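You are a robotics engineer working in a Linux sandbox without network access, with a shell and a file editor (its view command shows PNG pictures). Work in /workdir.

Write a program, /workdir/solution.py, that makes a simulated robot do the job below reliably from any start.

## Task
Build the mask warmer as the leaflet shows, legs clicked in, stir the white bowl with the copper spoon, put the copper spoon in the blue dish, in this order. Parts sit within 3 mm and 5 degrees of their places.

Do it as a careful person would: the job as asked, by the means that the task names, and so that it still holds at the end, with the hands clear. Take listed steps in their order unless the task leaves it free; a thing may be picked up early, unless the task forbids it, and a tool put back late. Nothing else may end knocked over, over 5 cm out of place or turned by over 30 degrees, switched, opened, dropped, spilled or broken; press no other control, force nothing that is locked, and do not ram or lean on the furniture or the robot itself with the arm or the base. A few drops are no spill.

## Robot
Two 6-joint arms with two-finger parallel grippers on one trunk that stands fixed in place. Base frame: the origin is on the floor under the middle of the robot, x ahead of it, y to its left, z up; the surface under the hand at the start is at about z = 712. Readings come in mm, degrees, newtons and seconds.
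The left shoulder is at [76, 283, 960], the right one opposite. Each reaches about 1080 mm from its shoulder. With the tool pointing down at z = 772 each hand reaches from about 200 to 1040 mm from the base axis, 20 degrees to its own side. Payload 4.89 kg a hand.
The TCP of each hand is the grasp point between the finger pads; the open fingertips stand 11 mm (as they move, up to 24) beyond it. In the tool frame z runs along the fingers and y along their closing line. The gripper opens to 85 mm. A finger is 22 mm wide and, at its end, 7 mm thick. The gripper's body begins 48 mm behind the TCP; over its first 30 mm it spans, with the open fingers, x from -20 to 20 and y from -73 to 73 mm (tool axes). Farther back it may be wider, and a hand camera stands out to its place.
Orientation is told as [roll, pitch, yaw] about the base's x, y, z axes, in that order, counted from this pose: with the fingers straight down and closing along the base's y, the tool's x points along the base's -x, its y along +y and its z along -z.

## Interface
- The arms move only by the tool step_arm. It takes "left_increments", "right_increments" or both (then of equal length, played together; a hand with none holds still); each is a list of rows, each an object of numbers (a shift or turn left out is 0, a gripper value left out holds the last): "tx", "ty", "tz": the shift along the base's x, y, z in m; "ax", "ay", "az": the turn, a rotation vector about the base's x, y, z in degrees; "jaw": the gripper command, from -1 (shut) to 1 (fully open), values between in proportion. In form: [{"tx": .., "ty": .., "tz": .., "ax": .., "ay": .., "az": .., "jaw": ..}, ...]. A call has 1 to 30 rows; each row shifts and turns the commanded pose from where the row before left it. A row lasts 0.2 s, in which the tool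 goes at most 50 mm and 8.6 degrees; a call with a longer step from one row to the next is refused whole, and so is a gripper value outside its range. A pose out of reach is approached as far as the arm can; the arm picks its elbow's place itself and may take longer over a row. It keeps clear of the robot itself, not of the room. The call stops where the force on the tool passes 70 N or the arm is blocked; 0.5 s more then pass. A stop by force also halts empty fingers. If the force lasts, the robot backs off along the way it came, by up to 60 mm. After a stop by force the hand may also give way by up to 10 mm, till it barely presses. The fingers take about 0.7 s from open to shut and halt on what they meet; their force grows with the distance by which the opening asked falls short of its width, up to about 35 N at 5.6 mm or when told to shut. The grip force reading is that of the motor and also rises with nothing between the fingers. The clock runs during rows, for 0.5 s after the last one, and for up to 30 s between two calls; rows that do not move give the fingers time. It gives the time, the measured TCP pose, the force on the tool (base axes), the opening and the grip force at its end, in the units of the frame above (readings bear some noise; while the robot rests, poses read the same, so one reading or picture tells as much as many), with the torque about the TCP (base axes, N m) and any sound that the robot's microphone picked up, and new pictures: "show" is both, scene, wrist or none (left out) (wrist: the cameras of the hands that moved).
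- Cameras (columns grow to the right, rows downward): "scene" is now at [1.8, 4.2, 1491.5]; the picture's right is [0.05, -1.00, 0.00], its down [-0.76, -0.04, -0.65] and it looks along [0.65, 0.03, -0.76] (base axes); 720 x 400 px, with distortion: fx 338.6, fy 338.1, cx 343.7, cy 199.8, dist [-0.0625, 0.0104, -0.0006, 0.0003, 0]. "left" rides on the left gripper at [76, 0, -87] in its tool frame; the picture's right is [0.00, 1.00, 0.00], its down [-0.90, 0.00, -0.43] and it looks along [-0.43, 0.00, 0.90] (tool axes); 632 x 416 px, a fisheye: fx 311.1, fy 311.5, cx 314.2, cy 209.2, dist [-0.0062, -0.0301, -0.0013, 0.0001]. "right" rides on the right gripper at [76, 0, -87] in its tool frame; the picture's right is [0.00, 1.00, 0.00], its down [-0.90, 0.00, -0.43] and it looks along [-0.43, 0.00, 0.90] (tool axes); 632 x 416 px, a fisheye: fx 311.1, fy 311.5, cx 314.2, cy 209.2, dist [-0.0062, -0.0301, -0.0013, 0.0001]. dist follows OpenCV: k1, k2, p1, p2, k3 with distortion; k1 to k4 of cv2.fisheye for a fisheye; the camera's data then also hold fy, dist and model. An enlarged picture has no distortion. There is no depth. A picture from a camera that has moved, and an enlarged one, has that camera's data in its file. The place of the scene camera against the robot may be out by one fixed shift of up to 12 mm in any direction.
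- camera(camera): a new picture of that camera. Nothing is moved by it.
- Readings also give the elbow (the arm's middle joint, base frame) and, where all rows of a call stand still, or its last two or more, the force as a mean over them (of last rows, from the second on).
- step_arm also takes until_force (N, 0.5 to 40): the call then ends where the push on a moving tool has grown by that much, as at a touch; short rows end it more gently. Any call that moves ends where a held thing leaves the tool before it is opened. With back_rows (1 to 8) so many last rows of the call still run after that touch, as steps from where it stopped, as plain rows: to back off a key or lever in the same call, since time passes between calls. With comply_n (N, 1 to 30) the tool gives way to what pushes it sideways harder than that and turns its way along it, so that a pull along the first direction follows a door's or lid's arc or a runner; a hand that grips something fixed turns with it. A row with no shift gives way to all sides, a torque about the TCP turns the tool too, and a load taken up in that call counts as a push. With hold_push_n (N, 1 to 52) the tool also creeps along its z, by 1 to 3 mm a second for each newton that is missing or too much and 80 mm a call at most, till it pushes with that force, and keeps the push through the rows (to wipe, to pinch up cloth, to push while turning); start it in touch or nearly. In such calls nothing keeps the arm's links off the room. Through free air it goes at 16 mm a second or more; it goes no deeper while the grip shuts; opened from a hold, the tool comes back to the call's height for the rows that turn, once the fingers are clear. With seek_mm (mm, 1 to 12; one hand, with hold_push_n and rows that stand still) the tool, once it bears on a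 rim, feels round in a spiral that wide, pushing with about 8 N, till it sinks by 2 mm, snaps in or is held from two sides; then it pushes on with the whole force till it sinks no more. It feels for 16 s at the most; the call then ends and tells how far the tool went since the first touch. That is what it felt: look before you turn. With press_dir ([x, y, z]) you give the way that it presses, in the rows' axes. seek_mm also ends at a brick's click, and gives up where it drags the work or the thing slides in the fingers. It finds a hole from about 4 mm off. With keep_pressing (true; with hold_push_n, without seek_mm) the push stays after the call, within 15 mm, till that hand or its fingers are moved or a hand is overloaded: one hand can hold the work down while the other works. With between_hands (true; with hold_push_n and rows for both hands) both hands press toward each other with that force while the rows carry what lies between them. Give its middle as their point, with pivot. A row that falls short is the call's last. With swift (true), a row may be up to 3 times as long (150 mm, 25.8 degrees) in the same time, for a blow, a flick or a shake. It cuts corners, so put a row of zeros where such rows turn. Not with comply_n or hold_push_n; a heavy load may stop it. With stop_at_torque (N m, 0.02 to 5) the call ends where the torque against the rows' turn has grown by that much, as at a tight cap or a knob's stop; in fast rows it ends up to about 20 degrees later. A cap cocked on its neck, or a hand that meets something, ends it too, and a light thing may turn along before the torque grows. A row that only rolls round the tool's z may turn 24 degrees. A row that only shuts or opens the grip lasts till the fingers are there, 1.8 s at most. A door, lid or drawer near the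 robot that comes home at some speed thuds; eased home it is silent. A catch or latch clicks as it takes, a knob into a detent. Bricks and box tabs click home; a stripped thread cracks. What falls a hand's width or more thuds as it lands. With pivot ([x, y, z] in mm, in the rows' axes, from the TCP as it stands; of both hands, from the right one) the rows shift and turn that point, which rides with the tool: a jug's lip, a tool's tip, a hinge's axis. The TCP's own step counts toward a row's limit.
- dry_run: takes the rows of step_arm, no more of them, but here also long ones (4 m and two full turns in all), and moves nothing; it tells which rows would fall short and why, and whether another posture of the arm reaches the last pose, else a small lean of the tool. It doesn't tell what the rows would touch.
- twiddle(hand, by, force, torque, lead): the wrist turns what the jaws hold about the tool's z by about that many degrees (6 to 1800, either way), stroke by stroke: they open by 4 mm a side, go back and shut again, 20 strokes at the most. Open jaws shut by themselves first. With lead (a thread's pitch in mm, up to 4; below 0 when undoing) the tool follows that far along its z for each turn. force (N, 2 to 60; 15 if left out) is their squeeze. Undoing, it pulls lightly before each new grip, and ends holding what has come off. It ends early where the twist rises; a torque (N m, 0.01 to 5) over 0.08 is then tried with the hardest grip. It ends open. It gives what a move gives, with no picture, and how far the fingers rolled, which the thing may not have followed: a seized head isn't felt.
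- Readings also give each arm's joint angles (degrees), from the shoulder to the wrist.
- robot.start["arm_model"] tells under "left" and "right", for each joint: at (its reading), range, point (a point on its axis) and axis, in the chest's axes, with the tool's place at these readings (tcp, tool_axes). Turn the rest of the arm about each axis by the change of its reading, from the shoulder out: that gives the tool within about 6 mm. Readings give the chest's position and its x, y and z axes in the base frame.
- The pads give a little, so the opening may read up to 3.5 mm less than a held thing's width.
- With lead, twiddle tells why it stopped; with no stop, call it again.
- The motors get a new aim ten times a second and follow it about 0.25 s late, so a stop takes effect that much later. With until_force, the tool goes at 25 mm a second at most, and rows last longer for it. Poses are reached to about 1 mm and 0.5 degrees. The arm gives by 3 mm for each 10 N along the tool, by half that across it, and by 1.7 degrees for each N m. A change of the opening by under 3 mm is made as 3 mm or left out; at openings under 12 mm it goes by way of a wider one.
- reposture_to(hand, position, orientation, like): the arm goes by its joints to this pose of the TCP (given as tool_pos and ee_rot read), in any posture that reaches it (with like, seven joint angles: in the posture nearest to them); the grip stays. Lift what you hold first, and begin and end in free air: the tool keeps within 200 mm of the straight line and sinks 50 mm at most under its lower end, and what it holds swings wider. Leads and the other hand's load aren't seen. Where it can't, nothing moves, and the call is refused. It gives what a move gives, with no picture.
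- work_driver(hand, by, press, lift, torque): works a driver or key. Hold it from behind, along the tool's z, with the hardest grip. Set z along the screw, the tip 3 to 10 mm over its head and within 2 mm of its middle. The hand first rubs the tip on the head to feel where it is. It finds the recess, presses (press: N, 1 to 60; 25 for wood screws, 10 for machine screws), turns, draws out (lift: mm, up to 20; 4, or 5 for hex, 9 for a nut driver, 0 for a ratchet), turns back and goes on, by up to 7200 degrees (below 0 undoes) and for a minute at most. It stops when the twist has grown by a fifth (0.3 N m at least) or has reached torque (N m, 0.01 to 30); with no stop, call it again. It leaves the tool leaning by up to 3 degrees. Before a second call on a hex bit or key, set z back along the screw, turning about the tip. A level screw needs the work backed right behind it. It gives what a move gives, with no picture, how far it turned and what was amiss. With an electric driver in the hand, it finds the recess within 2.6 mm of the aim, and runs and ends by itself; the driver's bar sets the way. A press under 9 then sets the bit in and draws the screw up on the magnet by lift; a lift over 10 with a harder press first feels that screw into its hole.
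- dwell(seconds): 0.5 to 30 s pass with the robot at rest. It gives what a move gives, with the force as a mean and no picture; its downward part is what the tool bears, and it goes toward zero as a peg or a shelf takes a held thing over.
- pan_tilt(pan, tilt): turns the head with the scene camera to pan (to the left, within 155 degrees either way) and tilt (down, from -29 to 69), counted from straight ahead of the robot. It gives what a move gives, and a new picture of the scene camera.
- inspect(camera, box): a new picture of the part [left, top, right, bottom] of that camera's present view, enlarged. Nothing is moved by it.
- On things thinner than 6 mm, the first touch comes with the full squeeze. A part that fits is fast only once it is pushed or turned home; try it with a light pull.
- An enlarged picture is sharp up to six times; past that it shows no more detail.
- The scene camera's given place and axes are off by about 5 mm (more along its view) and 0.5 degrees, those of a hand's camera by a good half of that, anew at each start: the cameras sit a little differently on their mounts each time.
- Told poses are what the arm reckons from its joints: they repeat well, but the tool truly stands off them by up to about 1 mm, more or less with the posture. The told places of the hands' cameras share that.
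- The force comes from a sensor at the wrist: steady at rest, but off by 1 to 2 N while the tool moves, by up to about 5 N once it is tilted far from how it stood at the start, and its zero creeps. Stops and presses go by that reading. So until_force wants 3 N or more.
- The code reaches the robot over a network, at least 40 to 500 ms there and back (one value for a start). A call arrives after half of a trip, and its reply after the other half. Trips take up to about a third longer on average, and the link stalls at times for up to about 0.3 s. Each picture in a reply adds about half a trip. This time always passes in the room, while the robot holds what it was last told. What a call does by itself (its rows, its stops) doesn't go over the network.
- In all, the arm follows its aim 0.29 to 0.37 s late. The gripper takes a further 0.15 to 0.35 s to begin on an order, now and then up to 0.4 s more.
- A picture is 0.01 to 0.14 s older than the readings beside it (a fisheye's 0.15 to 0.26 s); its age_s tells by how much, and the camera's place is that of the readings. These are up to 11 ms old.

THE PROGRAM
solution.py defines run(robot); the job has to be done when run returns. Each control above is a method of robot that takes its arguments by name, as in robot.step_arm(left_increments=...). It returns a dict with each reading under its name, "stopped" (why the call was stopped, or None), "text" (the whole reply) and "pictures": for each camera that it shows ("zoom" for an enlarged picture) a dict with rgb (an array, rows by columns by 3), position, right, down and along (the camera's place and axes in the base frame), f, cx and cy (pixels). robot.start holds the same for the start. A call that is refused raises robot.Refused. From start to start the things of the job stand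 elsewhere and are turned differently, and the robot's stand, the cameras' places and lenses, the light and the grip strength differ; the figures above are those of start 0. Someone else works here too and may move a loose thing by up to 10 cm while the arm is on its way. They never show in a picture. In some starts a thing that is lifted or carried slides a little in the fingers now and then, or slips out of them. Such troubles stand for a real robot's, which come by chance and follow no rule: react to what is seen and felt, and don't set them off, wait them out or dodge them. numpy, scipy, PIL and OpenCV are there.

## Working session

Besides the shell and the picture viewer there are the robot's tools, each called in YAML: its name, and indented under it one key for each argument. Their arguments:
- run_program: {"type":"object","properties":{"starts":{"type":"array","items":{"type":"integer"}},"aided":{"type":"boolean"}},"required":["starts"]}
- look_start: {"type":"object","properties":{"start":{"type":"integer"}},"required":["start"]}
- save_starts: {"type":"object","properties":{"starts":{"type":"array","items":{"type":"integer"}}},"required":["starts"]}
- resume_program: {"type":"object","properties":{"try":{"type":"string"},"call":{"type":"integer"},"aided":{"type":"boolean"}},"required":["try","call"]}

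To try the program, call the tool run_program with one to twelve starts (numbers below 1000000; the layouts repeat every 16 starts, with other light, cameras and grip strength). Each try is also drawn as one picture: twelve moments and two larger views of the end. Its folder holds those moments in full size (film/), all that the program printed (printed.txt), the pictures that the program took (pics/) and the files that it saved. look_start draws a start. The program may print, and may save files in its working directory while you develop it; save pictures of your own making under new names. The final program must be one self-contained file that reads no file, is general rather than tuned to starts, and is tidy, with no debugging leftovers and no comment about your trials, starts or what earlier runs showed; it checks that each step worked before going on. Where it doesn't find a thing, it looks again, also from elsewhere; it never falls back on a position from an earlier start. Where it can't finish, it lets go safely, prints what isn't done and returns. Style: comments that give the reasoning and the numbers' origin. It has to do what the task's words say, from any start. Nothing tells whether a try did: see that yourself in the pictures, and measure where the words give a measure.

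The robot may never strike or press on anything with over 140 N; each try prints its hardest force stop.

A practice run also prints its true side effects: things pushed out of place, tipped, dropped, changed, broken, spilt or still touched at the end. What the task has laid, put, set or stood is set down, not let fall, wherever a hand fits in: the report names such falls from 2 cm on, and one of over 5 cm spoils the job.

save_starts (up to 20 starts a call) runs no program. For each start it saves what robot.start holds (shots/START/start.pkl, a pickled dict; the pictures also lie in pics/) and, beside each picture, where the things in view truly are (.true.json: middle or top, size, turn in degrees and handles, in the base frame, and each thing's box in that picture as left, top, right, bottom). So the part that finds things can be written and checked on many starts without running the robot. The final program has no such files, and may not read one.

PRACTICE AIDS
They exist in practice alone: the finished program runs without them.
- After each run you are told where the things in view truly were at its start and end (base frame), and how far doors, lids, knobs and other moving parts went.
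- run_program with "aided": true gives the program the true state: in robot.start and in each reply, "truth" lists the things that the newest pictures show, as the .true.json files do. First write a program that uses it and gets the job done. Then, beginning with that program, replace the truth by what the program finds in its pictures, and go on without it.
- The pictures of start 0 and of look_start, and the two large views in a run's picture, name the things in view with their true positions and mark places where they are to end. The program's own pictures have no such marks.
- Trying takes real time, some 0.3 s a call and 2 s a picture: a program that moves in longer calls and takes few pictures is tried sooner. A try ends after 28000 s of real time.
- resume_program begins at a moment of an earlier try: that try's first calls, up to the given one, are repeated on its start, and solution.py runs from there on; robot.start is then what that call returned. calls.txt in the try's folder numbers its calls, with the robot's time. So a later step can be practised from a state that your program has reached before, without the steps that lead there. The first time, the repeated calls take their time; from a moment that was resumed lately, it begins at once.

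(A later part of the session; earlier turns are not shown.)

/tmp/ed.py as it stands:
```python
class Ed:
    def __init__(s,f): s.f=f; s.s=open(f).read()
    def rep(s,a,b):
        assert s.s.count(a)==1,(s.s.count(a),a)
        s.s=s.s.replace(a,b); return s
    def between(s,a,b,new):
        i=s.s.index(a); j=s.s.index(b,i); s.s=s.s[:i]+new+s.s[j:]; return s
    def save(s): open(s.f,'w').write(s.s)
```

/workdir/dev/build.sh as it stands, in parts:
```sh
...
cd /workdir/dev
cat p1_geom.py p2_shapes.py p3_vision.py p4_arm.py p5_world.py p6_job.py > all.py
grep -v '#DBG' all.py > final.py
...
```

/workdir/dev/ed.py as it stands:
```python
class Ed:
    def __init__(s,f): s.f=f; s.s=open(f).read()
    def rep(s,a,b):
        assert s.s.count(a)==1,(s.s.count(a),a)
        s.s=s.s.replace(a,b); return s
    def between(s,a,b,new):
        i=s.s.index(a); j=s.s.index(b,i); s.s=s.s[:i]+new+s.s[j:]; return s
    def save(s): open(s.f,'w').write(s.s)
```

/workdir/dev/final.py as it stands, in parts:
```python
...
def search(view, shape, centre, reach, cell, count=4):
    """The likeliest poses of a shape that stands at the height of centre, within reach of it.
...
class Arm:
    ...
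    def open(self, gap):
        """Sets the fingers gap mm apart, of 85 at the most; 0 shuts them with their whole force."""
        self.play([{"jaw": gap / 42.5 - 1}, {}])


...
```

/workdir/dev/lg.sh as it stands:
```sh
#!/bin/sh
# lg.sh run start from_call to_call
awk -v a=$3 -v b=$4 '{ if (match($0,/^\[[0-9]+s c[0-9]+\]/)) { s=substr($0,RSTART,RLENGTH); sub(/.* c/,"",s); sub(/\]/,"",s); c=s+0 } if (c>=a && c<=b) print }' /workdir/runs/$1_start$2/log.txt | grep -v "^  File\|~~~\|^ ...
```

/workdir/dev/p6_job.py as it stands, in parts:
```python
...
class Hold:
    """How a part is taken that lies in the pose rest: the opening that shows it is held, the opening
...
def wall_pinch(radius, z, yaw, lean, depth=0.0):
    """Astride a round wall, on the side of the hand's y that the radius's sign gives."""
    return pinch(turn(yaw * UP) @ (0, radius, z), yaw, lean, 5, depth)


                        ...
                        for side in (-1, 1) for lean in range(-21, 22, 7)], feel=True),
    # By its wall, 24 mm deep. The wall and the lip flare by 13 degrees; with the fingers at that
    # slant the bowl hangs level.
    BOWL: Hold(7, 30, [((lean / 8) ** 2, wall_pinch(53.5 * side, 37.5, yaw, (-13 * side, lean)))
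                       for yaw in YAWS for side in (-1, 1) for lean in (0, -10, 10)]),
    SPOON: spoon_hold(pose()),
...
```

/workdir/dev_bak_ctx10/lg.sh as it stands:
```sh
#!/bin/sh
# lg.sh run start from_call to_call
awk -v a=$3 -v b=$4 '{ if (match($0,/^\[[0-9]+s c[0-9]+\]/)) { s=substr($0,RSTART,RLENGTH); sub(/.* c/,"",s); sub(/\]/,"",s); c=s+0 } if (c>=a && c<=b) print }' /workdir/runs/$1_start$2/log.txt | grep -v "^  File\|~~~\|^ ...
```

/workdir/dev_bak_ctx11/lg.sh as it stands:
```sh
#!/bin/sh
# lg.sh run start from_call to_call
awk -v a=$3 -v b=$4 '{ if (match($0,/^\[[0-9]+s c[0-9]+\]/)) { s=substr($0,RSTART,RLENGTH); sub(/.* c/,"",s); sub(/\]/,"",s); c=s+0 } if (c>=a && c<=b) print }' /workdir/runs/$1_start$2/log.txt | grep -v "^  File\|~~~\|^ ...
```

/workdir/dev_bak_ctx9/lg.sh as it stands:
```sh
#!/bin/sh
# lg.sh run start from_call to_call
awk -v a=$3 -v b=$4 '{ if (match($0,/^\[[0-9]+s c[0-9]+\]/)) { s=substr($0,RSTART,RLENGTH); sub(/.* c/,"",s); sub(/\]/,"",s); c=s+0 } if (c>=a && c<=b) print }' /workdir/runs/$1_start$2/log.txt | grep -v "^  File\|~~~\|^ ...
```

run_program:
  starts: [173,174,175,176,177,178,179,180,181,182,183,184]

```text
start 173: the program ran to its end; ended at 749 s after 310 calls; force stops 0; side effects: none; picture: runs/063_start173/film.png
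truly, at the start (base frame, mm): red candle cup middle [586.0, -27.0, 727.0], turned -84.0 degrees; beeswax candle middle [579.0, -226.0, 732.0], turned -135.0 degrees; warming plate middle [957.0, 68.0, 721.0], turned -103.0 degrees; white bowl middle [702.0, -264.0, 744.0], turned -30.0 degrees; brass leg middle [871.0, 288.0, 765.0], turned -25.0 degrees; brass leg middle [850.0, 243.0, 765.0], turned -25.0 degrees; brass leg middle [828.0, 197.0, 765.0], turned -25.0 degrees; brass leg middle [807.0, 152.0, 765.0], turned -25.0 degrees; copper spoon middle [684.0, 79.0, 720.0], turned 176.0 degrees; blue dish top [495.0, -288.0, 715.0], turned -52.0 degrees; leg block middle [839.0, 220.0, 722.0], turned -115.0 degrees; second window handle middle [803.0, -723.0, 1077.0], turned to 0.0 degrees (shut 0.0, open 90.0); blue dish middle [495.0, -288.0, 719.0], turned -52.0 degrees; flat oil bottle middle [512.0, -460.0, 721.0], turned -55.0 degrees; wrapped shea bar middle [446.0, -404.0, 722.0], turned -127.0 degrees
truly, at the end (base frame, mm): red candle cup middle [768.0, -75.0, 734.0], turned -84.0 degrees; beeswax candle middle [768.0, -76.0, 743.0], turned -120.0 degrees; warming plate middle [769.0, -76.0, 807.0], turned -135.0 degrees; white bowl middle [770.0, -76.0, 835.0], turned -45.0 degrees; brass leg middle [695.0, -75.0, 766.0], turned -60.0 degrees; brass leg middle [768.0, -2.0, 766.0], turned -60.0 degrees; brass leg middle [768.0, -149.0, 766.0], turned -75.0 degrees; brass leg middle [842.0, -75.0, 766.0], turned -60.0 degrees; copper spoon middle [498.0, -293.0, 724.0], turned -52.0 degrees; blue dish top [495.0, -288.0, 715.0], turned -52.0 degrees; pink gift box left side middle [338.0, -675.0, 713.0], turned to 0.0 degrees (shut 90.0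, open 0.0); pink gift box middle [260.0, -597.0, 713.0], turned 135.0 degrees; pink gift box left front ear middle [407.0, -606.0, 713.0], turned to -0.0 degrees (shut 90.0, open 0.0); pink gift box front wall middle [328.0, -529.0, 713.0], turned to -0.0 degrees (shut 90.0, open 0.0)
truly, parts that move: second window handle turns from 0 (shut) to 90 (open) degrees: 0 at the start, 0 to 0 on the way, 0 at the end; pink gift box left side turns from 90 (shut) to 0 (open) degrees: 0 at the start, 0 to 0 on the way, 0 at the end; pink gift box left front ear turns from 90 (shut) to 0 (open) degrees: -0 at the start, -0 to -0 on the way, -0 at the end; pink gift box front wall turns from 90 (shut) to 0 (open) degrees: -0 at the start, -0 to -0 on the way, -0 at the end; pink gift box inner wall turns from 90 (shut) to 0 (open) degrees: 0 at the start, 0 to 0 on the way, 0 at the end; pink gift box right front ear turns from 90 (shut) to 0 (open) degrees: -0 at the start, -0 to -0 on the way, -0 at the end; pink gift box wall top turns from 90 (shut) to 0 (open) degrees: -0 at the start, -0 to -0 on the way, -0 at the end
cpu 87 [] | The job is done.

start 174: the program ran to its end; ended at 745 s after 309 calls; force stops 0; side effects: none; picture: runs/063_start174/film.png
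truly, at the start (base frame, mm): red candle cup middle [606.0, 62.0, 727.0], turned 113.0 degrees; beeswax candle middle [457.0, -58.0, 732.0], turned 109.0 degrees; warming plate middle [994.0, 86.0, 721.0], turned 139.0 degrees; white bowl middle [657.0, -145.0, 744.0], turned -30.0 degrees; brass leg middle [894.0, 324.0, 765.0], turned -22.0 degrees; brass leg middle [875.0, 278.0, 765.0], turned -22.0 degrees; brass leg middle [857.0, 231.0, 765.0], turned -22.0 degrees; brass leg middle [838.0, 185.0, 765.0], turned -22.0 degrees; copper spoon middle [704.0, 61.0, 720.0], turned 46.0 degrees; blue dish top [553.0, -244.0, 715.0], turned -41.0 degrees; blue dish middle [553.0, -244.0, 719.0], turned -41.0 degrees; honey tin middle [418.0, -312.0, 722.0], turned -135.0 degrees; wrapped shea bar middle [482.0, -368.0, 722.0], turned -127.0 degrees; flat oil bottle middle [547.0, -424.0, 721.0], turned -55.0 degrees; warmer base middle [803.0, -40.0, 722.0], turned -135.0 degrees
truly, at the end (base frame, mm): red candle cup middle [803.0, -40.0, 734.0], turned 84.0 degrees; beeswax candle middle [803.0, -40.0, 743.0], turned 125.0 degrees; warming plate middle [804.0, -40.0, 807.0], turned 134.0 degrees; white bowl middle [803.0, -40.0, 835.0], turned -29.0 degrees; brass leg middle [730.0, -40.0, 766.0], turned -57.0 degrees; brass leg middle [803.0, 34.0, 766.0], turned -64.0 degrees; brass leg middle [803.0, -113.0, 766.0], turned -79.0 degrees; brass leg middle [877.0, -40.0, 766.0], turned -41.0 degrees; copper spoon middle [557.0, -244.0, 724.0], turned -41.0 degrees; blue dish top [553.0, -244.0, 715.0], turned -41.0 degrees; pink gift box left side middle [374.0, -640.0, 713.0], turned to 0.0 degrees (shut 90.0, open 0.0); pink gift box middle [295.0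, -562.0, 713.0], turned 135.0 degrees; pink gift box left back ear middle [306.0, -707.0, 713.0], turned to 0.0 degrees (shut 90.0, open 0.0); pink gift box back wall middle [228.0, -629.0, 713.0], turned to -0.0 degrees (shut 90.0, open 0.0)
truly, parts that move: pink gift box left side turns from 90 (shut) to 0 (open) degrees: 0 at the start, 0 to 0 on the way, 0 at the end; pink gift box left back ear turns from 90 (shut) to 0 (open) degrees: 0 at the start, 0 to 0 on the way, 0 at the end; pink gift box back wall turns from 90 (shut) to 0 (open) degrees: -0 at the start, -0 to -0 on the way, -0 at the end; pink gift box right front ear turns from 90 (shut) to 0 (open) degrees: -0 at the start, -0 to -0 on the way, -0 at the end; pink gift box inner wall turns from 90 (shut) to 0 (open) degrees: 0 at the start, 0 to 0 on the way, 0 at the end; pink gift box wall top turns from 90 (shut) to 0 (open) degrees: -0 at the start, -0 to -0 on the way, -0 at the end
cpu 115 [] | The job is done.

start 175: the program ran to its end; ended at 684 s after 283 calls; force stops 0; side effects: none; picture: runs/063_start175/film.png
truly, at the start (base frame, mm): red candle cup middle [489.0, 11.0, 727.0], turned -105.0 degrees; beeswax candle middle [463.0, -78.0, 732.0], turned 138.0 degrees; warming plate middle [902.0, 134.0, 721.0], turned -153.0 degrees; white bowl middle [596.0, -160.0, 744.0], turned -44.0 degrees; brass leg middle [839.0, 287.0, 765.0], turned -38.0 degrees; brass leg middle [808.0, 248.0, 765.0], turned -38.0 degrees; brass leg middle [778.0, 208.0, 765.0], turned -38.0 degrees; brass leg middle [747.0, 169.0, 765.0], turned -38.0 degrees; copper spoon middle [597.0, 102.0, 720.0], turned -132.0 degrees; blue dish top [421.0, -207.0, 715.0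], turned -54.0 degrees; blue dish middle [421.0, -207.0, 719.0], turned -54.0 degrees; leg block middle [793.0, 228.0, 722.0], turned -128.0 degrees; warmer base middle [697.0, -4.0, 722.0], turned -135.0 degrees; wrapped shea bar middle [375.0, -333.0, 722.0], turned -127.0 degrees; flat oil bottle middle [441.0, -389.0, 721.0], turned -55.0 degrees; leaflet middle [877.0, -260.0, 845.0], turned -128.0 degrees
truly, at the end (base frame, mm): red candle cup middle [697.0, -4.0, 734.0], turned -105.0 degrees; beeswax candle middle [697.0, -4.0, 743.0], turned 153.0 degrees; warming plate middle [698.0, -4.0, 807.0], turned -135.0 degrees; white bowl middle [698.0, -4.0, 835.0], turned -29.0 degrees; brass leg middle [624.0, -4.0, 766.0], turned -76.0 degrees; brass leg middle [697.0, 69.0, 766.0], turned -61.0 degrees; brass leg middle [697.0, -78.0, 766.0], turned -76.0 degrees; brass leg middle [771.0, -4.0, 766.0], turned -61.0 degrees; copper spoon middle [421.0, -205.0, 724.0], turned 126.0 degrees; blue dish top [421.0, -207.0, 715.0], turned -54.0 degrees; second window handle middle [732.0, -652.0, 1077.0], turned to 0.0 degrees (shut 0.0, open 90.0); pink gift box left side middle [268.0, -605.0, 713.0], turned to 0.0 degrees (shut 90.0, open 0.0); pink gift box left front ear middle [336.0, -536.0, 713.0], turned to -0.0 degrees (shut 90.0, open 0.0)
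truly, parts that move: second window handle turns from 0 (shut) to 90 (open) degrees: 0 at the start, 0 to 0 on the way, 0 at the end; pink gift box left side turns from 90 (shut) to 0 (open) degrees: 0 at the start, 0 to 0 on the way, 0 at the end; pink gift box left front ear turns from 90 (shut) to 0 (open) degrees: -0 at the start, -0 to -0 on the way, -0 at the end; pink gift box inner wall turns from 90 (shut) to 0 (open) degrees: 0 at the start, 0 to 0 on the way, 0 at the end; pink gift box wall top turns from 90 (shut) to 0 (open) degrees: -0 at the start, -0 to -0 on the way, -0 at the end
cpu 64 ['[252s c107] the leg has slid down in the fingers'] | The job is done.

start 176: the program ran to its end; ended at 615 s after 268 calls; force stops 0; side effects: none; picture: runs/063_start176/film.png
truly, at the start (base frame, mm): red candle cup middle [580.0, -33.0, 727.0], turned 127.0 degrees; beeswax candle middle [462.0, -5.0, 732.0], turned 83.0 degrees; warming plate middle [963.0, 150.0, 721.0], turned 45.0 degrees; white bowl middle [645.0, -150.0, 744.0], turned -42.0 degrees; brass leg middle [901.0, 318.0, 765.0], turned -69.0 degrees; brass leg middle [854.0, 300.0, 765.0], turned -69.0 degrees; brass leg middle [808.0, 282.0, 765.0], turned -69.0 degrees; brass leg middle [761.0, 263.0, 765.0], turned -69.0 degrees; copper spoon middle [648.0, 102.0, 720.0], turned 61.0 degrees; blue dish top [536.0, -241.0, 715.0], turned -39.0 degrees; blue dish middle [536.0, -241.0, 719.0], turned -39.0 degrees; wrapped shea bar middle [446.0, -333.0, 722.0], turned -127.0 degrees; flat oil bottle middle [512.0, -389.0, 721.0], turned -55.0 degrees; honey tin middle [383.0, -276.0, 722.0], turned -135.0 degrees; warmer base middle [768.0, -4.0,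 722.0], turned -135.0 degrees; leg block middle [831.0, 291.0, 722.0], turned -159.0 degrees
truly, at the end (base frame, mm): red candle cup middle [768.0, -5.0, 734.0], turned 141.0 degrees; beeswax candle middle [768.0, -5.0, 743.0], turned 98.0 degrees; warming plate middle [769.0, -4.0, 807.0], turned -45.0 degrees; white bowl middle [768.0, -4.0, 835.0], turned -27.0 degrees; brass leg middle [694.0, -4.0, 766.0], turned -105.0 degrees; brass leg middle [768.0, 69.0, 766.0], turned -90.0 degrees; brass leg middle [768.0, -78.0, 766.0], turned -105.0 degrees; brass leg middle [842.0, -4.0, 766.0], turned -75.0 degrees; copper spoon middle [536.0, -243.0, 724.0], turned -39.0 degrees; blue dish top [536.0, -241.0, 715.0], turned -39.0 degrees; pink gift box left side middle [338.0, -605.0, 713.0], turned to 0.0 degrees (shut 90.0, open 0.0); pink gift box left back ear middle [271.0, -672.0, 713.0], turned to 0.0 degrees (shut 90.0, open 0.0)
truly, parts that move: pink gift box left side turns from 90 (shut) to 0 (open) degrees: 0 at the start, 0 to 0 on the way, 0 at the end; pink gift box left back ear turns from 90 (shut) to 0 (open) degrees: 0 at the start, 0 to 0 on the way, 0 at the end; pink gift box inner wall turns from 90 (shut) to 0 (open) degrees: 0 at the start, 0 to 0 on the way, 0 at the end; pink gift box wall top turns from 90 (shut) to 0 (open) degrees: -0 at the start, -0 to -0 on the way, -0 at the end
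cpu 71 [] | The job is done.

start 177: the program ran to its end; ended at 861 s after 374 calls; force stops 0; side effects: spilled 4 ml or g; something was spilt; picture: runs/063_start177/film.png
truly, at the start (base frame, mm): red candle cup middle [525.0, 36.0, 727.0], turned 102.0 degrees; beeswax candle middle [658.0, 188.0, 732.0], turned -63.0 degrees; warming plate middle [999.0, 140.0, 721.0], turned 133.0 degrees; white bowl middle [614.0, -35.0, 744.0], turned -48.0 degrees; brass leg middle [920.0, 400.0, 765.0], turned -47.0 degrees; brass leg middle [883.0, 366.0, 765.0], turned -47.0 degrees; brass leg middle [847.0, 332.0, 765.0], turned -47.0 degrees; brass leg middle [810.0, 298.0, 765.0], turned -47.0 degrees; copper spoon middle [737.0, 166.0, 720.0], turned 45.0 degrees; blue dish top [555.0, -187.0, 715.0], turned -41.0 degrees; blue dish middle [555.0, -187.0, 719.0], turned -41.0 degrees; honey tin middle [418.0, -241.0, 722.0], turned -135.0 degrees; wrapped shea bar middle [482.0, -298.0, 722.0], turned -127.0 degrees; leg block middle [865.0, 349.0, 722.0], turned -137.0 degrees; flat oil bottle middle [548.0, -354.0, 721.0], turned -55.0 degrees
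truly, at the end (base frame, mm): red candle cup middle [803.0, 31.0, 734.0], turned 114.0 degrees; beeswax candle middle [803.0, 31.0, 743.0], turned -63.0 degrees; warming plate middle [803.0, 33.0, 807.0], turned 135.0 degrees; white bowl middle [803.0, 33.0, 835.0], turned -40.0 degrees; brass leg middle [730.0, 31.0, 766.0], turned -70.0 degrees; brass leg middle [803.0, 105.0, 766.0], turned 20.0 degrees; brass leg middle [803.0, -42.0, 766.0], turned -78.0 degrees; brass leg middle [877.0, 32.0, 766.0], turned -63.0 degrees; copper spoon middle [555.0, -188.0, 724.0], turned -42.0 degrees; blue dish top [555.0, -187.0, 715.0], turned -41.0 degrees; pink gift box left back ear middle [306.0, -636.0, 713.0], turned to 0.0 degrees (shut 90.0, open 0.0); pink gift box left side middle [374.0, -569.0, 713.0], turned to 0.0 degrees (shut 90.0, open 0.0)
truly, parts that move: pink gift box left back ear turns from 90 (shut) to 0 (open) degrees: 0 at the start, 0 to 0 on the way, 0 at the end; pink gift box left side turns from 90 (shut) to 0 (open) degrees: 0 at the start, 0 to 0 on the way, 0 at the end; pink gift box inner wall turns from 90 (shut) to 0 (open) degrees: 0 at the start, 0 to 0 on the way, 0 at the end; pink gift box wall top turns from 90 (shut) to 0 (open) degrees: -0 at the start, -0 to -0 on the way, -0 at the end
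cpu 119 ['[90s c33] the cup has slid down in the fingers', '[349s c159] the leg has slid down in the fingers', '[394s c181] stopped in row 12 (left hand): the held thing left the tool; th', '[642s c291] stopped in row 7 (left hand): the held thing left the tool; the'] | The job is done.

start 178: the program ran to its end; ended at 720 s after 311 calls; force stops 0; side effects: none; picture: runs/063_start178/film.png
truly, at the start (base frame, mm): red candle cup middle [446.0, -98.0, 727.0], turned 139.0 degrees; beeswax candle middle [384.0, -167.0, 732.0], turned -36.0 degrees; warming plate middle [898.0, 80.0, 721.0], turned 164.0 degrees; white bowl middle [536.0, -250.0, 744.0], turned -60.0 degrees; brass leg middle [775.0, 164.0, 765.0], turned -61.0 degrees; brass leg middle [731.0, 140.0, 765.0], turned -61.0 degrees; brass leg middle [687.0, 116.0, 765.0], turned -61.0 degrees; brass leg middle [644.0, 92.0, 765.0], turned -61.0 degrees; copper spoon middle [533.0, 0.0, 720.0], turned 87.0 degrees; blue dish top [372.0, -306.0, 715.0], turned -40.0 degrees; leg block middle [709.0, 128.0, 722.0], turned -151.0 degrees; blue dish middle [372.0, -306.0, 719.0], turned -40.0 degrees; leaflet middle [766.0, -386.0, 845.0], turned -142.0 degrees
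truly, at the end (base frame, mm): red candle cup middle [661.0, -110.0, 734.0], turned 154.0 degrees; beeswax candle middle [662.0, -111.0, 743.0], turned -21.0 degrees; warming plate middle [662.0, -109.0, 807.0], turned 135.0 degrees; white bowl middle [662.0, -109.0, 835.0], turned -44.0 degrees; brass leg middle [588.0, -110.0, 766.0], turned -76.0 degrees; brass leg middle [662.0, -37.0, 766.0], turned -76.0 degrees; brass leg middle [662.0, -184.0, 766.0], turned -76.0 degrees; brass leg middle [735.0, -110.0, 766.0], turned -76.0 degrees; copper spoon middle [374.0, -308.0, 724.0], turned -39.0 degrees; blue dish top [372.0, -306.0, 715.0], turned -40.0 degrees; second window handle middle [696.0, -758.0, 1077.0], turned to 0.0 degrees (shut 0.0, open 90.0); pink gift box left front ear middle [301.0, -642.0, 713.0], turned to -0.0 degrees (shut 90.0, open 0.0)
truly, parts that move: second window handle turns from 0 (shut) to 90 (open) degrees: 0 at the start, 0 to 0 on the way, 0 at the end; pink gift box left front ear turns from 90 (shut) to 0 (open) degrees: -0 at the start, -0 to -0 on the way, -0 at the end; pink gift box inner wall turns from 90 (shut) to 0 (open) degrees: 0 at the start, 0 to 0 on the way, 0 at the end; pink gift box right front ear turns from 90 (shut) to 0 (open) degrees: -0 at the start, -0 to -0 on the way, -0 at the end; pink gift box wall top turns from 90 (shut) to 0 (open) degrees: -0 at the start, -0 to -0 on the way, -0 at the end
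cpu 104 [] | The job is done.

start 179: the program ran to its end; ended at 627 s after 289 calls; force stops 0; side effects: none; picture: runs/063_start179/film.png
truly, at the start (base frame, mm): red candle cup middle [593.0, -43.0, 727.0], turned 33.0 degrees; beeswax candle middle [599.0, 66.0, 732.0], turned -105.0 degrees; warming plate middle [967.0, 117.0, 721.0], turned 62.0 degrees; white bowl middle [664.0, -142.0, 744.0], turned 40.0 degrees; brass leg middle [892.0, 292.0, 765.0], turned -46.0 degrees; brass leg middle [856.0, 257.0, 765.0], turned -46.0 degrees; brass leg middle [820.0, 223.0, 765.0], turned -46.0 degrees; brass leg middle [784.0, 188.0, 765.0], turned -46.0 degrees; copper spoon middle [715.0, 69.0, 720.0], turned 37.0 degrees; blue dish top [539.0, -254.0, 715.0], turned -34.0 degrees; blue dish middle [539.0, -254.0, 719.0], turned -34.0 degrees; flat oil bottle middle [547.0, -424.0, 721.0], turned -55.0 degrees; second window handle middle [838.0, -688.0, 1077.0], turned to 0.0 degrees (shut 0.0, open 90.0); wrapped shea bar middle [482.0, -368.0, 722.0], turned -127.0 degrees; leg block middle [838.0, 240.0, 722.0], turned -136.0 degrees; honey tin middle [418.0, -312.0, 722.0], turned -135.0 degrees
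truly, at the end (base frame, mm): red candle cup middle [802.0, -40.0, 734.0], turned 33.0 degrees; beeswax candle middle [803.0, -40.0, 743.0], turned -112.0 degrees; warming plate middle [802.0, -40.0, 807.0], turned 45.0 degrees; white bowl middle [802.0, -40.0, 835.0], turned 26.0 degrees; brass leg middle [729.0, -39.0, 766.0], turned -76.0 degrees; brass leg middle [803.0, 34.0, 766.0], turned -61.0 degrees; brass leg middle [803.0, -113.0, 766.0], turned -76.0 degrees; brass leg middle [877.0, -40.0, 766.0], turned -61.0 degrees; copper spoon middle [541.0, -256.0, 724.0], turned -33.0 degrees; blue dish top [539.0, -254.0, 715.0], turned -34.0 degrees; pink gift box left side middle [374.0, -640.0, 713.0], turned to 0.0 degrees (shut 90.0, open 0.0); pink gift box middle [295.0, -562.0, 713.0], turned 135.0 degrees; pink gift box left back ear middle [306.0, -707.0, 713.0], turned to 0.0 degrees (shut 90.0, open 0.0); pink gift box back wall middle [228.0, -629.0, 713.0], turned to -0.0 degrees (shut 90.0, open 0.0)
truly, parts that move: second window handle turns from 0 (shut) to 90 (open) degrees: 0 at the start, 0 to 0 on the way, 0 at the end; pink gift box left side turns from 90 (shut) to 0 (open) degrees: 0 at the start, 0 to 0 on the way, 0 at the end; pink gift box left back ear turns from 90 (shut) to 0 (open) degrees: 0 at the start, 0 to 0 on the way, 0 at the end; pink gift box back wall turns from 90 (shut) to 0 (open) degrees: -0 at the start, -0 to -0 on the way, -0 at the end; pink gift box inner wall turns from 90 (shut) to 0 (open) degrees: 0 at the start, 0 to 0 on the way, 0 at the end; pink gift box wall top turns from 90 (shut) to 0 (open) degrees: -0 at the start, -0 to -0 on the way, -0 at the end
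cpu 70 ['[122s c49] the candle is no longer there'] | The job is done.

start 180: the program ran to its end; ended at 632 s after 263 calls; force stops 0; side effects: none; picture: runs/063_start180/film.png
truly, at the start (base frame, mm): red candle cup middle [501.0, -40.0, 727.0], turned -76.0 degrees; beeswax candle middle [463.0, 25.0, 732.0], turned 66.0 degrees; warming plate middle [920.0, 146.0, 721.0], turned -4.0 degrees; white bowl middle [621.0, -111.0, 744.0], turned 25.0 degrees; brass leg middle [885.0, 370.0, 765.0], turned -57.0 degrees; brass leg middle [843.0, 343.0, 765.0], turned -57.0 degrees; brass leg middle [801.0, 316.0, 765.0], turned -57.0 degrees; brass leg middle [759.0, 289.0, 765.0], turned -57.0 degrees; copper spoon middle [611.0, 160.0, 720.0], turned -120.0 degrees; blue dish top [490.0, -185.0, 715.0], turned -42.0 degrees; blue dish middle [490.0, -185.0, 719.0], turned -42.0 degrees; wrapped shea bar middle [411.0, -298.0, 722.0], turned -127.0 degrees; honey tin middle [347.0, -241.0, 722.0], turned -135.0 degrees; flat oil bottle middle [477.0, -354.0, 721.0], turned -55.0 degrees; warmer base middle [733.0, 31.0, 722.0], turned -135.0 degrees; leg block middle [822.0, 329.0, 722.0], turned -147.0 degrees
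truly, at the end (base frame, mm): red candle cup middle [732.0, 31.0, 734.0], turned -61.0 degrees; beeswax candle middle [732.0, 31.0, 743.0], turned 82.0 degrees; warming plate middle [732.0, 32.0, 807.0], turned -45.0 degrees; white bowl middle [732.0, 32.0, 835.0], turned 41.0 degrees; brass leg middle [659.0, 31.0, 766.0], turned -73.0 degrees; brass leg middle [732.0, 105.0, 766.0], turned -72.0 degrees; brass leg middle [733.0, -43.0, 766.0], turned -81.0 degrees; brass leg middle [806.0, 31.0, 766.0], turned -67.0 degrees; copper spoon middle [489.0, -184.0, 724.0], turned 138.0 degrees; blue dish top [490.0, -185.0, 715.0], turned -42.0 degrees; pink gift box left side middle [303.0, -569.0, 713.0], turned to 0.0 degrees (shut 90.0, open 0.0); second window handle middle [767.0, -617.0, 1077.0], turned to 0.0 degrees (shut 0.0, open 90.0); pink gift box left back ear middle [235.0, -636.0, 713.0], turned to 0.0 degrees (shut 90.0, open 0.0)
truly, parts that move: pink gift box left side turns from 90 (shut) to 0 (open) degrees: 0 at the start, 0 to 0 on the way, 0 at the end; second window handle turns from 0 (shut) to 90 (open) degrees: 0 at the start, 0 to 0 on the way, 0 at the end; pink gift box left back ear turns from 90 (shut) to 0 (open) degrees: 0 at the start, 0 to 0 on the way, 0 at the end; pink gift box inner wall turns from 90 (shut) to 0 (open) degrees: 0 at the start, 0 to 0 on the way, 0 at the end; pink gift box wall top turns from 90 (shut) to 0 (open) degrees: -0 at the start, -0 to -0 on the way, -0 at the end
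cpu 60 [] | The job is done.

start 181: the program ran to its end; ended at 750 s after 302 calls; force stops 0; side effects: none; picture: runs/063_start181/film.png
truly, at the start (base frame, mm): red candle cup middle [396.0, -48.0, 727.0], turned 104.0 degrees; beeswax candle middle [502.0, 161.0, 732.0], turned 141.0 degrees; warming plate middle [808.0, 85.0, 721.0], turned -137.0 degrees; white bowl middle [537.0, -183.0, 744.0], turned 62.0 degrees; brass leg middle [781.0, 356.0, 765.0], turned -25.0 degrees; brass leg middle [760.0, 311.0, 765.0], turned -25.0 degrees; brass leg middle [739.0, 265.0, 765.0], turned -25.0 degrees; brass leg middle [718.0, 220.0, 765.0], turned -25.0 degrees; copper spoon middle [557.0, 87.0, 720.0], turned 44.0 degrees; blue dish top [386.0, -249.0, 715.0], turned -41.0 degrees; warmer base middle [626.0, -4.0, 722.0], turned -135.0 degrees; blue dish middle [386.0, -249.0, 719.0], turned -41.0 degrees; leg block middle [749.0, 288.0, 722.0], turned -115.0 degrees; leaflet middle [857.0, -153.0, 845.0], turned -136.0 degrees; flat oil bottle middle [371.0, -389.0, 721.0], turned -55.0 degrees; wrapped shea bar middle [305.0, -333.0, 722.0], turned -127.0 degrees
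truly, at the end (base frame, mm): red candle cup middle [626.0, -4.0, 734.0], turned 120.0 degrees; beeswax candle middle [626.0, -4.0, 743.0], turned 126.0 degrees; warming plate middle [626.0, -5.0, 807.0], turned -135.0 degrees; white bowl middle [625.0, -4.0, 835.0], turned 77.0 degrees; brass leg middle [553.0, -4.0, 766.0], turned -59.0 degrees; brass leg middle [627.0, 69.0, 766.0], turned -61.0 degrees; brass leg middle [627.0, -78.0, 766.0], turned -76.0 degrees; brass leg middle [700.0, -4.0, 766.0], turned -76.0 degrees; copper spoon middle [385.0, -247.0, 724.0], turned 139.0 degrees; blue dish top [386.0, -249.0, 715.0], turned -41.0 degrees; second window handle middle [661.0, -652.0, 1077.0], turned to 0.0 degrees (shut 0.0, open 90.0); second window sash middle [522.0, -898.0, 1390.0], turned to 0.0 degrees (shut 0.0, open 80.0); pink gift box left front ear middle [266.0, -536.0, 713.0], turned to -0.0 degrees (shut 90.0, open 0.0)
truly, parts that move: second window handle turns from 0 (shut) to 90 (open) degrees: 0 at the start, 0 to 0 on the way, 0 at the end; second window sash turns from 0 (shut) to 80 (open) degrees: 0 at the start, 0 to 0 on the way, 0 at the end; pink gift box left front ear turns from 90 (shut) to 0 (open) degrees: -0 at the start, -0 to -0 on the way, -0 at the end; pink gift box inner wall turns from 90 (shut) to 0 (open) degrees: 0 at the start, 0 to 0 on the way, 0 at the end; pink gift box wall top turns from 90 (shut) to 0 (open) degrees: -0 at the start, -0 to -0 on the way, -0 at the end
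cpu 112 [] | The job is done.

start 182: the program ran to its end; ended at 611 s after 265 calls; force stops 0; side effects: none; picture: runs/063_start182/film.png
truly, at the start (base frame, mm): red candle cup middle [394.0, -53.0, 727.0], turned -57.0 degrees; beeswax candle middle [433.0, 25.0, 732.0], turned 4.0 degrees; warming plate middle [803.0, 92.0, 721.0], turned -146.0 degrees; white bowl middle [547.0, -179.0, 744.0], turned 115.0 degrees; brass leg middle [767.0, 299.0, 765.0], turned -31.0 degrees; brass leg middle [741.0, 256.0, 765.0], turned -31.0 degrees; brass leg middle [715.0, 213.0, 765.0], turned -31.0 degrees; brass leg middle [690.0, 170.0, 765.0], turned -31.0 degrees; copper spoon middle [578.0, 76.0, 720.0], turned 41.0 degrees; blue dish top [367.0, -253.0, 715.0], turned -43.0 degrees; leaflet middle [783.0, -269.0, 845.0], turned -129.0 degrees; second window handle middle [696.0, -688.0, 1077.0], turned to 0.0 degrees (shut 0.0, open 90.0); leg block middle [728.0, 234.0, 722.0], turned -121.0 degrees; warmer base middle [662.0, -40.0, 722.0], turned -135.0 degrees
truly, at the end (base frame, mm): red candle cup middle [661.0, -40.0, 734.0], turned -42.0 degrees; beeswax candle middle [662.0, -40.0, 743.0], turned 3.0 degrees; warming plate middle [662.0, -41.0, 807.0], turned -135.0 degrees; white bowl middle [661.0, -40.0, 835.0], turned 130.0 degrees; brass leg middle [588.0, -40.0, 766.0], turned -59.0 degrees; brass leg middle [662.0, 34.0, 766.0], turned -62.0 degrees; brass leg middle [662.0, -113.0, 766.0], turned -77.0 degrees; brass leg middle [735.0, -40.0, 766.0], turned -77.0 degrees; copper spoon middle [366.0, -252.0, 724.0], turned 136.0 degrees; blue dish top [367.0, -253.0, 715.0], turned -43.0 degrees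; second window handle middle [696.0, -688.0, 1077.0], turned to 0.0 degrees (shut 0.0, open 90.0); pink gift box left front ear middle [301.0, -571.0, 713.0], turned to -0.0 degrees (shut 90.0, open 0.0); pink gift box left side middle [232.0, -640.0, 713.0], turned to 0.0 degrees (shut 90.0, open 0.0)
truly, parts that move: second window handle turns from 0 (shut) to 90 (open) degrees: 0 at the start, 0 to 0 on the way, 0 at the end; pink gift box left front ear turns from 90 (shut) to 0 (open) degrees: -0 at the start, -0 to -0 on the way, -0 at the end; pink gift box left side turns from 90 (shut) to 0 (open) degrees: 0 at the start, 0 to 0 on the way, 0 at the end; pink gift box inner wall turns from 90 (shut) to 0 (open) degrees: 0 at the start, 0 to 0 on the way, 0 at the end; pink gift box wall top turns from 90 (shut) to 0 (open) degrees: -0 at the start, -0 to -0 on the way, -0 at the end
cpu 68 [] | The job is done.

start 183: the program ran to its end; ended at 708 s after 303 calls; force stops 0; side effects: none; picture: runs/063_start183/film.png
truly, at the start (base frame, mm): red candle cup middle [435.0, -36.0, 727.0], turned -125.0 degrees; beeswax candle middle [483.0, 76.0, 732.0], turned 111.0 degrees; warming plate middle [874.0, 86.0, 721.0], turned 122.0 degrees; white bowl middle [595.0, -152.0, 744.0], turned -1.0 degrees; brass leg middle [839.0, 327.0, 765.0], turned -35.0 degrees; brass leg middle [811.0, 286.0, 765.0], turned -35.0 degrees; brass leg middle [782.0, 245.0, 765.0], turned -35.0 degrees; brass leg middle [754.0, 204.0, 765.0], turned -35.0 degrees; copper spoon middle [631.0, 128.0, 720.0], turned 58.0 degrees; blue dish top [370.0, -168.0, 715.0], turned -34.0 degrees; warmer base middle [697.0, -4.0, 722.0], turned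 -135.0 degrees; leaflet middle [879.0, -202.0, 845.0], turned -136.0 degrees; blue dish middle [370.0, -168.0, 719.0], turned -34.0 degrees; wrapped shea bar middle [375.0, -333.0, 722.0], turned -127.0 degrees; flat oil bottle middle [441.0, -389.0, 721.0], turned -55.0 degrees; honey tin middle [312.0, -276.0, 722.0], turned -135.0 degrees
truly, at the end (base frame, mm): red candle cup middle [697.0, -4.0, 734.0], turned -126.0 degrees; beeswax candle middle [697.0, -4.0, 743.0], turned 110.0 degrees; warming plate middle [697.0, -5.0, 807.0], turned 135.0 degrees; white bowl middle [697.0, -5.0, 835.0], turned 14.0 degrees; brass leg middle [624.0, -4.0, 766.0], turned -77.0 degrees; brass leg middle [697.0, 69.0, 766.0], turned -63.0 degrees; brass leg middle [697.0, -78.0, 766.0], turned -77.0 degrees; brass leg middle [771.0, -4.0, 766.0], turned -63.0 degrees; copper spoon middle [369.0, -168.0, 724.0], turned 146.0 degrees; blue dish top [370.0, -168.0, 715.0], turned -34.0 degrees; second window handle middle [732.0, -652.0, 1077.0], turned to 0.0 degrees (shut 0.0, open 90.0); pink gift box left side middle [268.0, -605.0, 713.0], turned to 0.0 degrees (shut 90.0, open 0.0); pink gift box left front ear middle [336.0, -536.0, 713.0], turned to -0.0 degrees (shut 90.0, open 0.0)
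truly, parts that move: second window handle turns from 0 (shut) to 90 (open) degrees: 0 at the start, 0 to 0 on the way, 0 at the end; pink gift box left side turns from 90 (shut) to 0 (open) degrees: 0 at the start, 0 to 0 on the way, 0 at the end; pink gift box left front ear turns from 90 (shut) to 0 (open) degrees: -0 at the start, -0 to -0 on the way, -0 at the end; pink gift box inner wall turns from 90 (shut) to 0 (open) degrees: 0 at the start, 0 to 0 on the way, 0 at the end; pink gift box wall top turns from 90 (shut) to 0 (open) degrees: -0 at the start, -0 to -0 on the way, -0 at the end; pink gift box right front ear turns from 90 (shut) to 0 (open) degrees: -0 at the start, -0 to -0 on the way, -0 at the end
cpu 103 [] | The job is done.

start 184: the program ran to its end; ended at 666 s after 265 calls; force stops 0; side effects: none; picture: runs/063_start184/film.png
truly, at the start (base frame, mm): red candle cup middle [549.0, -94.0, 727.0], turned 27.0 degrees; beeswax candle middle [464.0, -51.0, 732.0], turned 40.0 degrees; warming plate middle [997.0, 149.0, 721.0], turned 74.0 degrees; white bowl middle [685.0, -172.0, 744.0], turned 158.0 degrees; brass leg middle [921.0, 298.0, 765.0], turned -38.0 degrees; brass leg middle [891.0, 258.0, 765.0], turned -38.0 degrees; brass leg middle [860.0, 219.0, 765.0], turned -38.0 degrees; brass leg middle [829.0, 179.0, 765.0], turned -38.0 degrees; copper spoon middle [627.0, 135.0, 720.0], turned 41.0 degrees; blue dish top [553.0, -272.0, 715.0], turned -52.0 degrees; blue dish middle [553.0, -272.0, 719.0], turned -52.0 degrees; leg block middle [875.0, 238.0, 722.0], turned -128.0 degrees; wrapped shea bar middle [446.0, -333.0, 722.0], turned -127.0 degrees; honey tin middle [383.0, -276.0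, 722.0], turned -135.0 degrees; flat oil bottle middle [512.0, -389.0, 721.0], turned -55.0 degrees; warmer base middle [768.0, -4.0, 722.0], turned -135.0 degrees
truly, at the end (base frame, mm): red candle cup middle [767.0, -4.0, 734.0], turned 41.0 degrees; beeswax candle middle [768.0, -4.0, 743.0], turned 55.0 degrees; warming plate middle [767.0, -4.0, 807.0], turned 45.0 degrees; white bowl middle [767.0, -4.0, 835.0], turned 173.0 degrees; brass leg middle [694.0, -4.0, 766.0], turned -79.0 degrees; brass leg middle [768.0, 69.0, 766.0], turned -64.0 degrees; brass leg middle [767.0, -78.0, 766.0], turned -80.0 degrees; brass leg middle [841.0, -4.0, 766.0], turned -65.0 degrees; copper spoon middle [557.0, -277.0, 724.0], turned -53.0 degrees; blue dish top [553.0, -272.0, 715.0], turned -52.0 degrees; pink gift box left side middle [338.0, -605.0, 713.0], turned to 0.0 degrees (shut 90.0, open 0.0); pink gift box left back ear middle [271.0, -672.0, 713.0], turned to 0.0 degrees (shut 90.0, open 0.0)
truly, parts that move: pink gift box left side turns from 90 (shut) to 0 (open) degrees: 0 at the start, 0 to 0 on the way, 0 at the end; pink gift box left back ear turns from 90 (shut) to 0 (open) degrees: 0 at the start, 0 to 0 on the way, 0 at the end; pink gift box inner wall turns from 90 (shut) to 0 (open) degrees: 0 at the start, 0 to 0 on the way, 0 at the end; pink gift box wall top turns from 90 (shut) to 0 (open) degrees: -0 at the start, -0 to -0 on the way, -0 at the end
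cpu 80 [] | The job is done.
```

```bash
cd /workdir/dev; ./lg.sh 063 177 283 325 230 | grep -v ranked; ./lg.sh 063 177 177 182 230
```

```text
[627s c284] #96 confirm bowl ok (615.4,-34.7,712.6 y-4.5 t0.0) d=[ 0.7 -0.7 0. ] r=[ 0. 0. -4.5] ag=0.78/152 col=0.59
[632s c286] creep (False, ([-0. , -0.9, 0.1]), [-0.3, -1.1, 1.0], '')
[632s c287] #97 pick bowl ok (615.4,-34.9,712.6 y-0.5 t0.0) d=[ 0.1 -0.2 0. ] r=[ 0. 0. -0.5] ag=0.93/132 col=0.37
[634s c288] [630.5, 21.2, 777.7] w 6.6 g 24.6 F [-0.9, -2.1, 2.0] []
[636s c290] #98 check_load bowl ok (618.2,-31.0,738.7 y1.7 t3.3) d=[ 2.8 4. -2.9] r=[ 2.4 -0.4 1.6] ag=0.92/119 col=0.41
 in hand bowl [ 2.8 4. -2.9] [-2.4 -0.1 -1.6] w 5.9 slide 2.5
[636s c290] bring [-10. 724. -7.]
[642s c291] [630.4, 22.0, 897.6] w 0.0 g 19.0 F [0.3, -0.8, 1.4] ['stopped in row 7 (left hand): the held thing left the tool; the commanded pose is now the measured one']
[642s c291] TROUBLE stopped in row 7 (left hand): the held thing left the tool; the commanded pose is now the measured one
Trouble (set the bowl in the ring): stopped in row 7 (left hand): the held thing left the tool; the commanded pose is now the measured one
[643s c292] [630.5, 22.1, 897.6] w 0.0 g 19.9 F [0.0, -0.9, 1.4] []
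[655s c298] #99 borne_out bowl ok (622.1,13.8,712.6 y-8.9 t0.0) d=[ 0.1 -0.5 0. ] r=[ 0. 0. -4.9] ag=0.91/185 col=0.94
[655s c298] #100 borne_out bowl ok (621.9,13.3,710.8 y0.1 t0.3) d=[-0.4 -1.1 -0.6] r=[ 0.1 -0.3 -0. ] ag=0.94/184 col=0.96
[664s c302] #101 borne_out bowl ok (622.3,14.0,712.6 y-6.2 t0.0) d=[ 0.3 -0.3 0. ] r=[ 0. 0. -2.2] ag=0.82/359 col=0.74
[664s c302] #102 borne_out bowl ok (621.3,14.8,714.0 y4.6 t1.1) d=[-1. 0.5 2.6] r=[0.7 0.3 4.5] ag=0.82/356 col=0.74
[664s c302] seek ('bowl', '(622.3,14.0,712.6 y-6.2 t0.0)')
[664s c302] pick ('bowl', '(622.3,14.0,712.6 y-6.2 t0.0)', ([-15., 563., -6.]), [[-0.06, -0.22, -0.97], [15.25, 56.91, 64.56]], 'camx', np.float64(-1.0))
[669s c305] #103 confirm bowl ok (622.2,15.1,712.6 y-12.4 t0.0) d=[-0.1 1.1 0. ] r=[ 0. 0. -6.2] ag=0.62/152 col=0.68
[675s c307] creep (False, ([-0.3, 0. , -0.7]), [-0.1, -1.7, 1.4], '')
[675s c308] #104 pick bowl ok (622.6,13.9,712.6 y-9.1 t0.0) d=[ 0.5 -1.3 0. ] r=[ 0. 0. -2.9] ag=0.84/131 col=0.35
[677s c309] [643.2, 69.8, 777.0] w 8.2 g 24.1 F [-0.6, -3.3, 2.5] []
[680s c311] #105 check_load bowl ok (625.7,19.2,738.5 y-5.2 t3.1) d=[ 2.3 3.7 -3.2] r=[ 2.3 -0.3 1.1] ag=0.89/124 col=0.45
 in hand bowl [ 2.3 3.7 -3.2] [-2.3 0.3 -1.2] w 7.4 slide 2.5
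[680s c311] bring [-10. 721. -6.]
[687s c313] #106 confirm plate ok (804.2,31.8,798.6 y45.3 t0.0) d=[ 0.1 -1.2 0. ] r=[0. 0. 0.1] ag=0.88/188 col=1.00
[687s c314] #107 check_load bowl ok (803.8,32.7,832.4 y-0.1 t0.2) d=[-0. 0.2 0.6] r=[ 0.1 -0. -0.1] ag=0.86/124 col=0.42
 in hand bowl [-0. 0.2 0.6] [-0.1 -0. 0.1] w 7.4 slide 0.7
[690s c315] line_up [-0.2 -0.3 19.8]
[694s c316] creep (True, ([0.6, 0.5, 3.2]), [-0.1, -1.1, -0.3], '(804.4,31.9,803.9 y0.3 t0.2)')
[701s c321] #108 check_seated bowl ok (804.2,33.1,803.2 y0.3 t0.4) d=[-0. 1.3 -0.4] r=[ 0.2 0.3 -0. ] ag=0.97/179 col=0.70
[701s c321] #109 confirm plate ok (804.7,32.4,798.6 y45.2 t0.0) d=[0.5 0.6 0. ] r=[ 0. 0. -0.1] ag=0.80/181 col=1.00
[709s c324] #110 spot dish ok (555.0,-185.7,712.6 y138.9 t0.0) d=[-0.2 0.1 0. ] r=[ 0. 0. -0.2] ag=0.83/182 col=1.00
[385s c177] #62 pick leg ok (884.6,366.9,721.6 y43.1 t0.0) d=[ 0.2 -0.6 0. ] r=[ 0. 0. -0.1] ag=0.80/130 col=1.00
[387s c178] [884.1, 367.5, 788.4] w 13.7 g 24.3 F [-0.5, -1.4, 1.6] []
[390s c180] #63 check_load leg ok (885.0,368.5,751.0 y43.3 t0.1) d=[ 0.4 0.4 -0.5] r=[0. 0.1 0. ] ag=0.89/76 col=1.00
 in hand leg [-0.6 0.4 0. ] [ 0. 0. -0.] w 13.7 slide 0.7
[390s c180] bring [-13. 701. -1.]
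[394s c181] [818.6, 152.4, 846.9] w 0.0 g 18.7 F [0.4, -1.2, 0.8] ['stopped in row 12 (left hand): the held thing left the tool; the commanded pose is now the measured one']
[394s c181] TROUBLE stopped in row 12 (left hand): the held thing left the tool; the commanded pose is now the measured one
Trouble (click in leg 3): stopped in row 12 (left hand): the held thing left the tool; the commanded pose is now the measured one
[395s c182] [818.6, 152.1, 846.8] w 0.0 g 19.4 F [0.6, -1.1, 0.5] []
```

```bash
cd /workdir; python - <<'E'
import glob,re,numpy as np
rows=[]
for f in sorted(glob.glob('runs/0[4-6]*_start*/log.txt')):
    L=open(f).read().split('\n'); name=f.split('/')[1]
    if not any('survey' in l for l in L): continue
    for i,l in enumerate(L):
        if "] pick ('bowl'" in l:
            w=g=None; ih=[]; tr=''
            for k in L[i+1:i+16]:
                m=re.search(r'\] w ([\d.]+) g ([\d.]+)',k)
                if m and w is None: w,g=float(m[1]),float(m[2])
                m=re.search(r'in hand bowl \[([^\]]*)\] \[([^\]]*)\] w ([\d.]+)',k)
                if m: ih.append((float(m[1].split()[2]),float(m[2].split()[0]),float(m[2].split()[1]),float(m[3])))
                if 'TROUBLE' in k: tr=k[-60:]; break
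                if 'line_up' in k: break
            if w: rows.append((name,w,g,ih,tr))
R=np.array([(r[1],r[2],*r[3][0],*r[3][1]) for r in rows if len(r[3])>1])
np.set_printoptions(suppress=True,precision=1,linewidth=150)
print('w g | dz rx ry w | dz rx ry w'); print(np.percentile(R,[0,10,50,90,100],axis=0)); print(np.histogram(R[:,0],np.arange(4,10,.5)))
for r in rows:
    if r[4]: print(r)
E
```

```text
w g | dz rx ry w | dz rx ry w
[[  5.9  19.7  -4.7  -2.7  -1.2   5.5 -12.2  -1.9  -1.6   5.2]
 [  6.7  22.7  -2.7  -1.9  -0.4   6.4  -1.3  -0.5  -1.    6.3]
 [  7.6  34.   -1.7   1.4   0.1   7.3  -0.2   0.2  -0.1   7.3]
 [  8.1  42.2  -0.5   2.2   0.6   7.7   0.4   1.    0.4   7.7]
 [  8.2  45.6   0.5   6.6   1.    7.8   2.2   9.3   2.5   7.8]]
(array([ 0,  0,  0,  3,  7, 18, 29, 50, 43,  0,  0]), array([4. , 4.5, 5. , 5.5, 6. , 6.5, 7. , 7.5, 8. , 8.5, 9. , 9.5]))
('040_start44', 6.8, 21.8, [], 'c220] TROUBLE the bowl is not in the fingers as it was taken')
('046_start55', 7.9, 26.1, [(-20.0, 16.4, -0.8, 5.9)], '[626s c255] TROUBLE the bowl has slid down in the fingers')
('061_start146', 8.0, 25.8, [], 'c278] TROUBLE the bowl is not in the fingers as it was taken')
('062_start168', 8.0, 44.9, [(-1.6, 1.4, 0.2, 7.6)], 'ng left the tool; the commanded pose is now the measured one')
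('063_start177', 6.6, 24.6, [(-2.9, -2.4, -0.1, 5.9)], 'ng left the tool; the commanded pose is now the measured one')
```

```bash
cd /workdir/dev; cat mkstage.py; ./lg.sh 063 177 270 283 130; python - <<'E'
from ed import Ed
Ed('p6_job.py').rep('''    # By its wall, 24 mm deep. The wall and the lip flare by 13 degrees; with the fingers at that
    # slant the bowl hangs level.
    BOWL: Hold(7, 30, [((lean / 8) ** 2, wall_pinch(53.5 * side, 37.5, yaw, (-13 * side, lean)))
''','''    # By its wall, with nearly the whole pad, which keeps the inner fingertip 8 mm over the oil. The wall
    # and the lip flare by 13 degrees; with the fingers at that slant the bowl hangs level.
    BOWL: Hold(7, 30, [((lean / 8) ** 2, wall_pinch(51 * side, 27, yaw, (-13 * side, lean)))
''').save()
E
```

```text
# mkstage.py run recN table "mount" first_step "extra code"
exec(open('h.py').read())
run,n,table,mount,first,extra=sys.argv[1:7]
d=rec(run,int(n)); items=[(a,T.round(4).tolist()) for a,T in d['things']]+[(d['name'],d['F'].round(4).tolist())]
s0=pickle.load(open('/workdir/shots/0/start.pkl','rb'))
open('stage.py','w').write(f'''

def _run(robot):
    robot.start=dict(robot.start,pictures=dict(left=robot.camera(camera="left")["pictures"]["left"],scene=robot.camera(camera="scene")["pictures"]["scene"]))
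    job=Job(robot); job.table={table}; job.mount_error=np.array({mount}); job.calibrated=True
    items={items}
    def get(shape): return [Thing(shape,pose(np.array(T)[:3,3],Rotation.from_matrix(np.array(T)[:3,:3]).as_matrix())) for a,T in items if a==shape.name]
    job.things=sum([get(s) for s in (BASE, BLOCK, DISH, BOWL, PLATE, CUP, CANDLE, SPOON, LEG)],[])
    base, block, dish, bowl, plate, cup, candle, spoon, *legs = job.things
    job.ground=[t.points[:,:2] for t in job.things]
    for t,s in [(cup,base),(candle,cup),(plate,base),(bowl,plate)]:
        if apart(t.pose,s.pose)<8: t.put(t.pose,s)
    for t in legs: t.put(t.pose,base if apart(t.pose,base.pose)<80 else block)
    {extra}
    steps=job.steps()[{first}:]
    while steps and job.attempt(*steps[0]): steps.pop(0)
    job.attempt("take the hand away", job.withdraw)
    print("Not done: " + "; ".join(task for task, _ in steps) + "." if steps else "The job is done.")
''')
[592s c270] #93 check_load plate ok (801.7,33.6,811.4 y45.4 t0.2) d=[-0.5 -0. -0. ] r=[ 0.2 0.3 -0.1] ag=0.88/297 col=1.00
 in hand plate [-0.5 -0. -0. ] [0.1 0.3 0. ] w 4.7 slide 0.4
[596s c271] [762.4, -6.3, 842.1] w 4.7 g 21.8 F [-1.4, -1.0, 5.6] []
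[603s c273] [764.7, -7.4, 830.4] w 4.7 g 21.9 F [-0.9, -1.2, -0.4] ['the left tool went since the first touch: [2.4, -0.9, -12.0]'
[612s c278] #94 check_seated plate ok (804.1,33.0,798.6 y44.8 t0.8) d=[ 1.9 -0.2 0. ] r=[-0.7 0.1 -0.4] ag=0.86/488 col=1.00
[620s c281] #95 spot bowl ok (614.7,-34.1,712.6 y-0.9 t0.0) d=[0.5 0.9 0. ] r=[ 0. 0. -0.9] ag=0.96/184 col=0.98
[620s c281] pick ('bowl', '(614.7,-34.1,712.6 y0.0 t0.0)', ([-19., 567., 4.]), [[-0.06, -0.22, -0.97], [15.25, 56.91, 64.56]], 'ca
```

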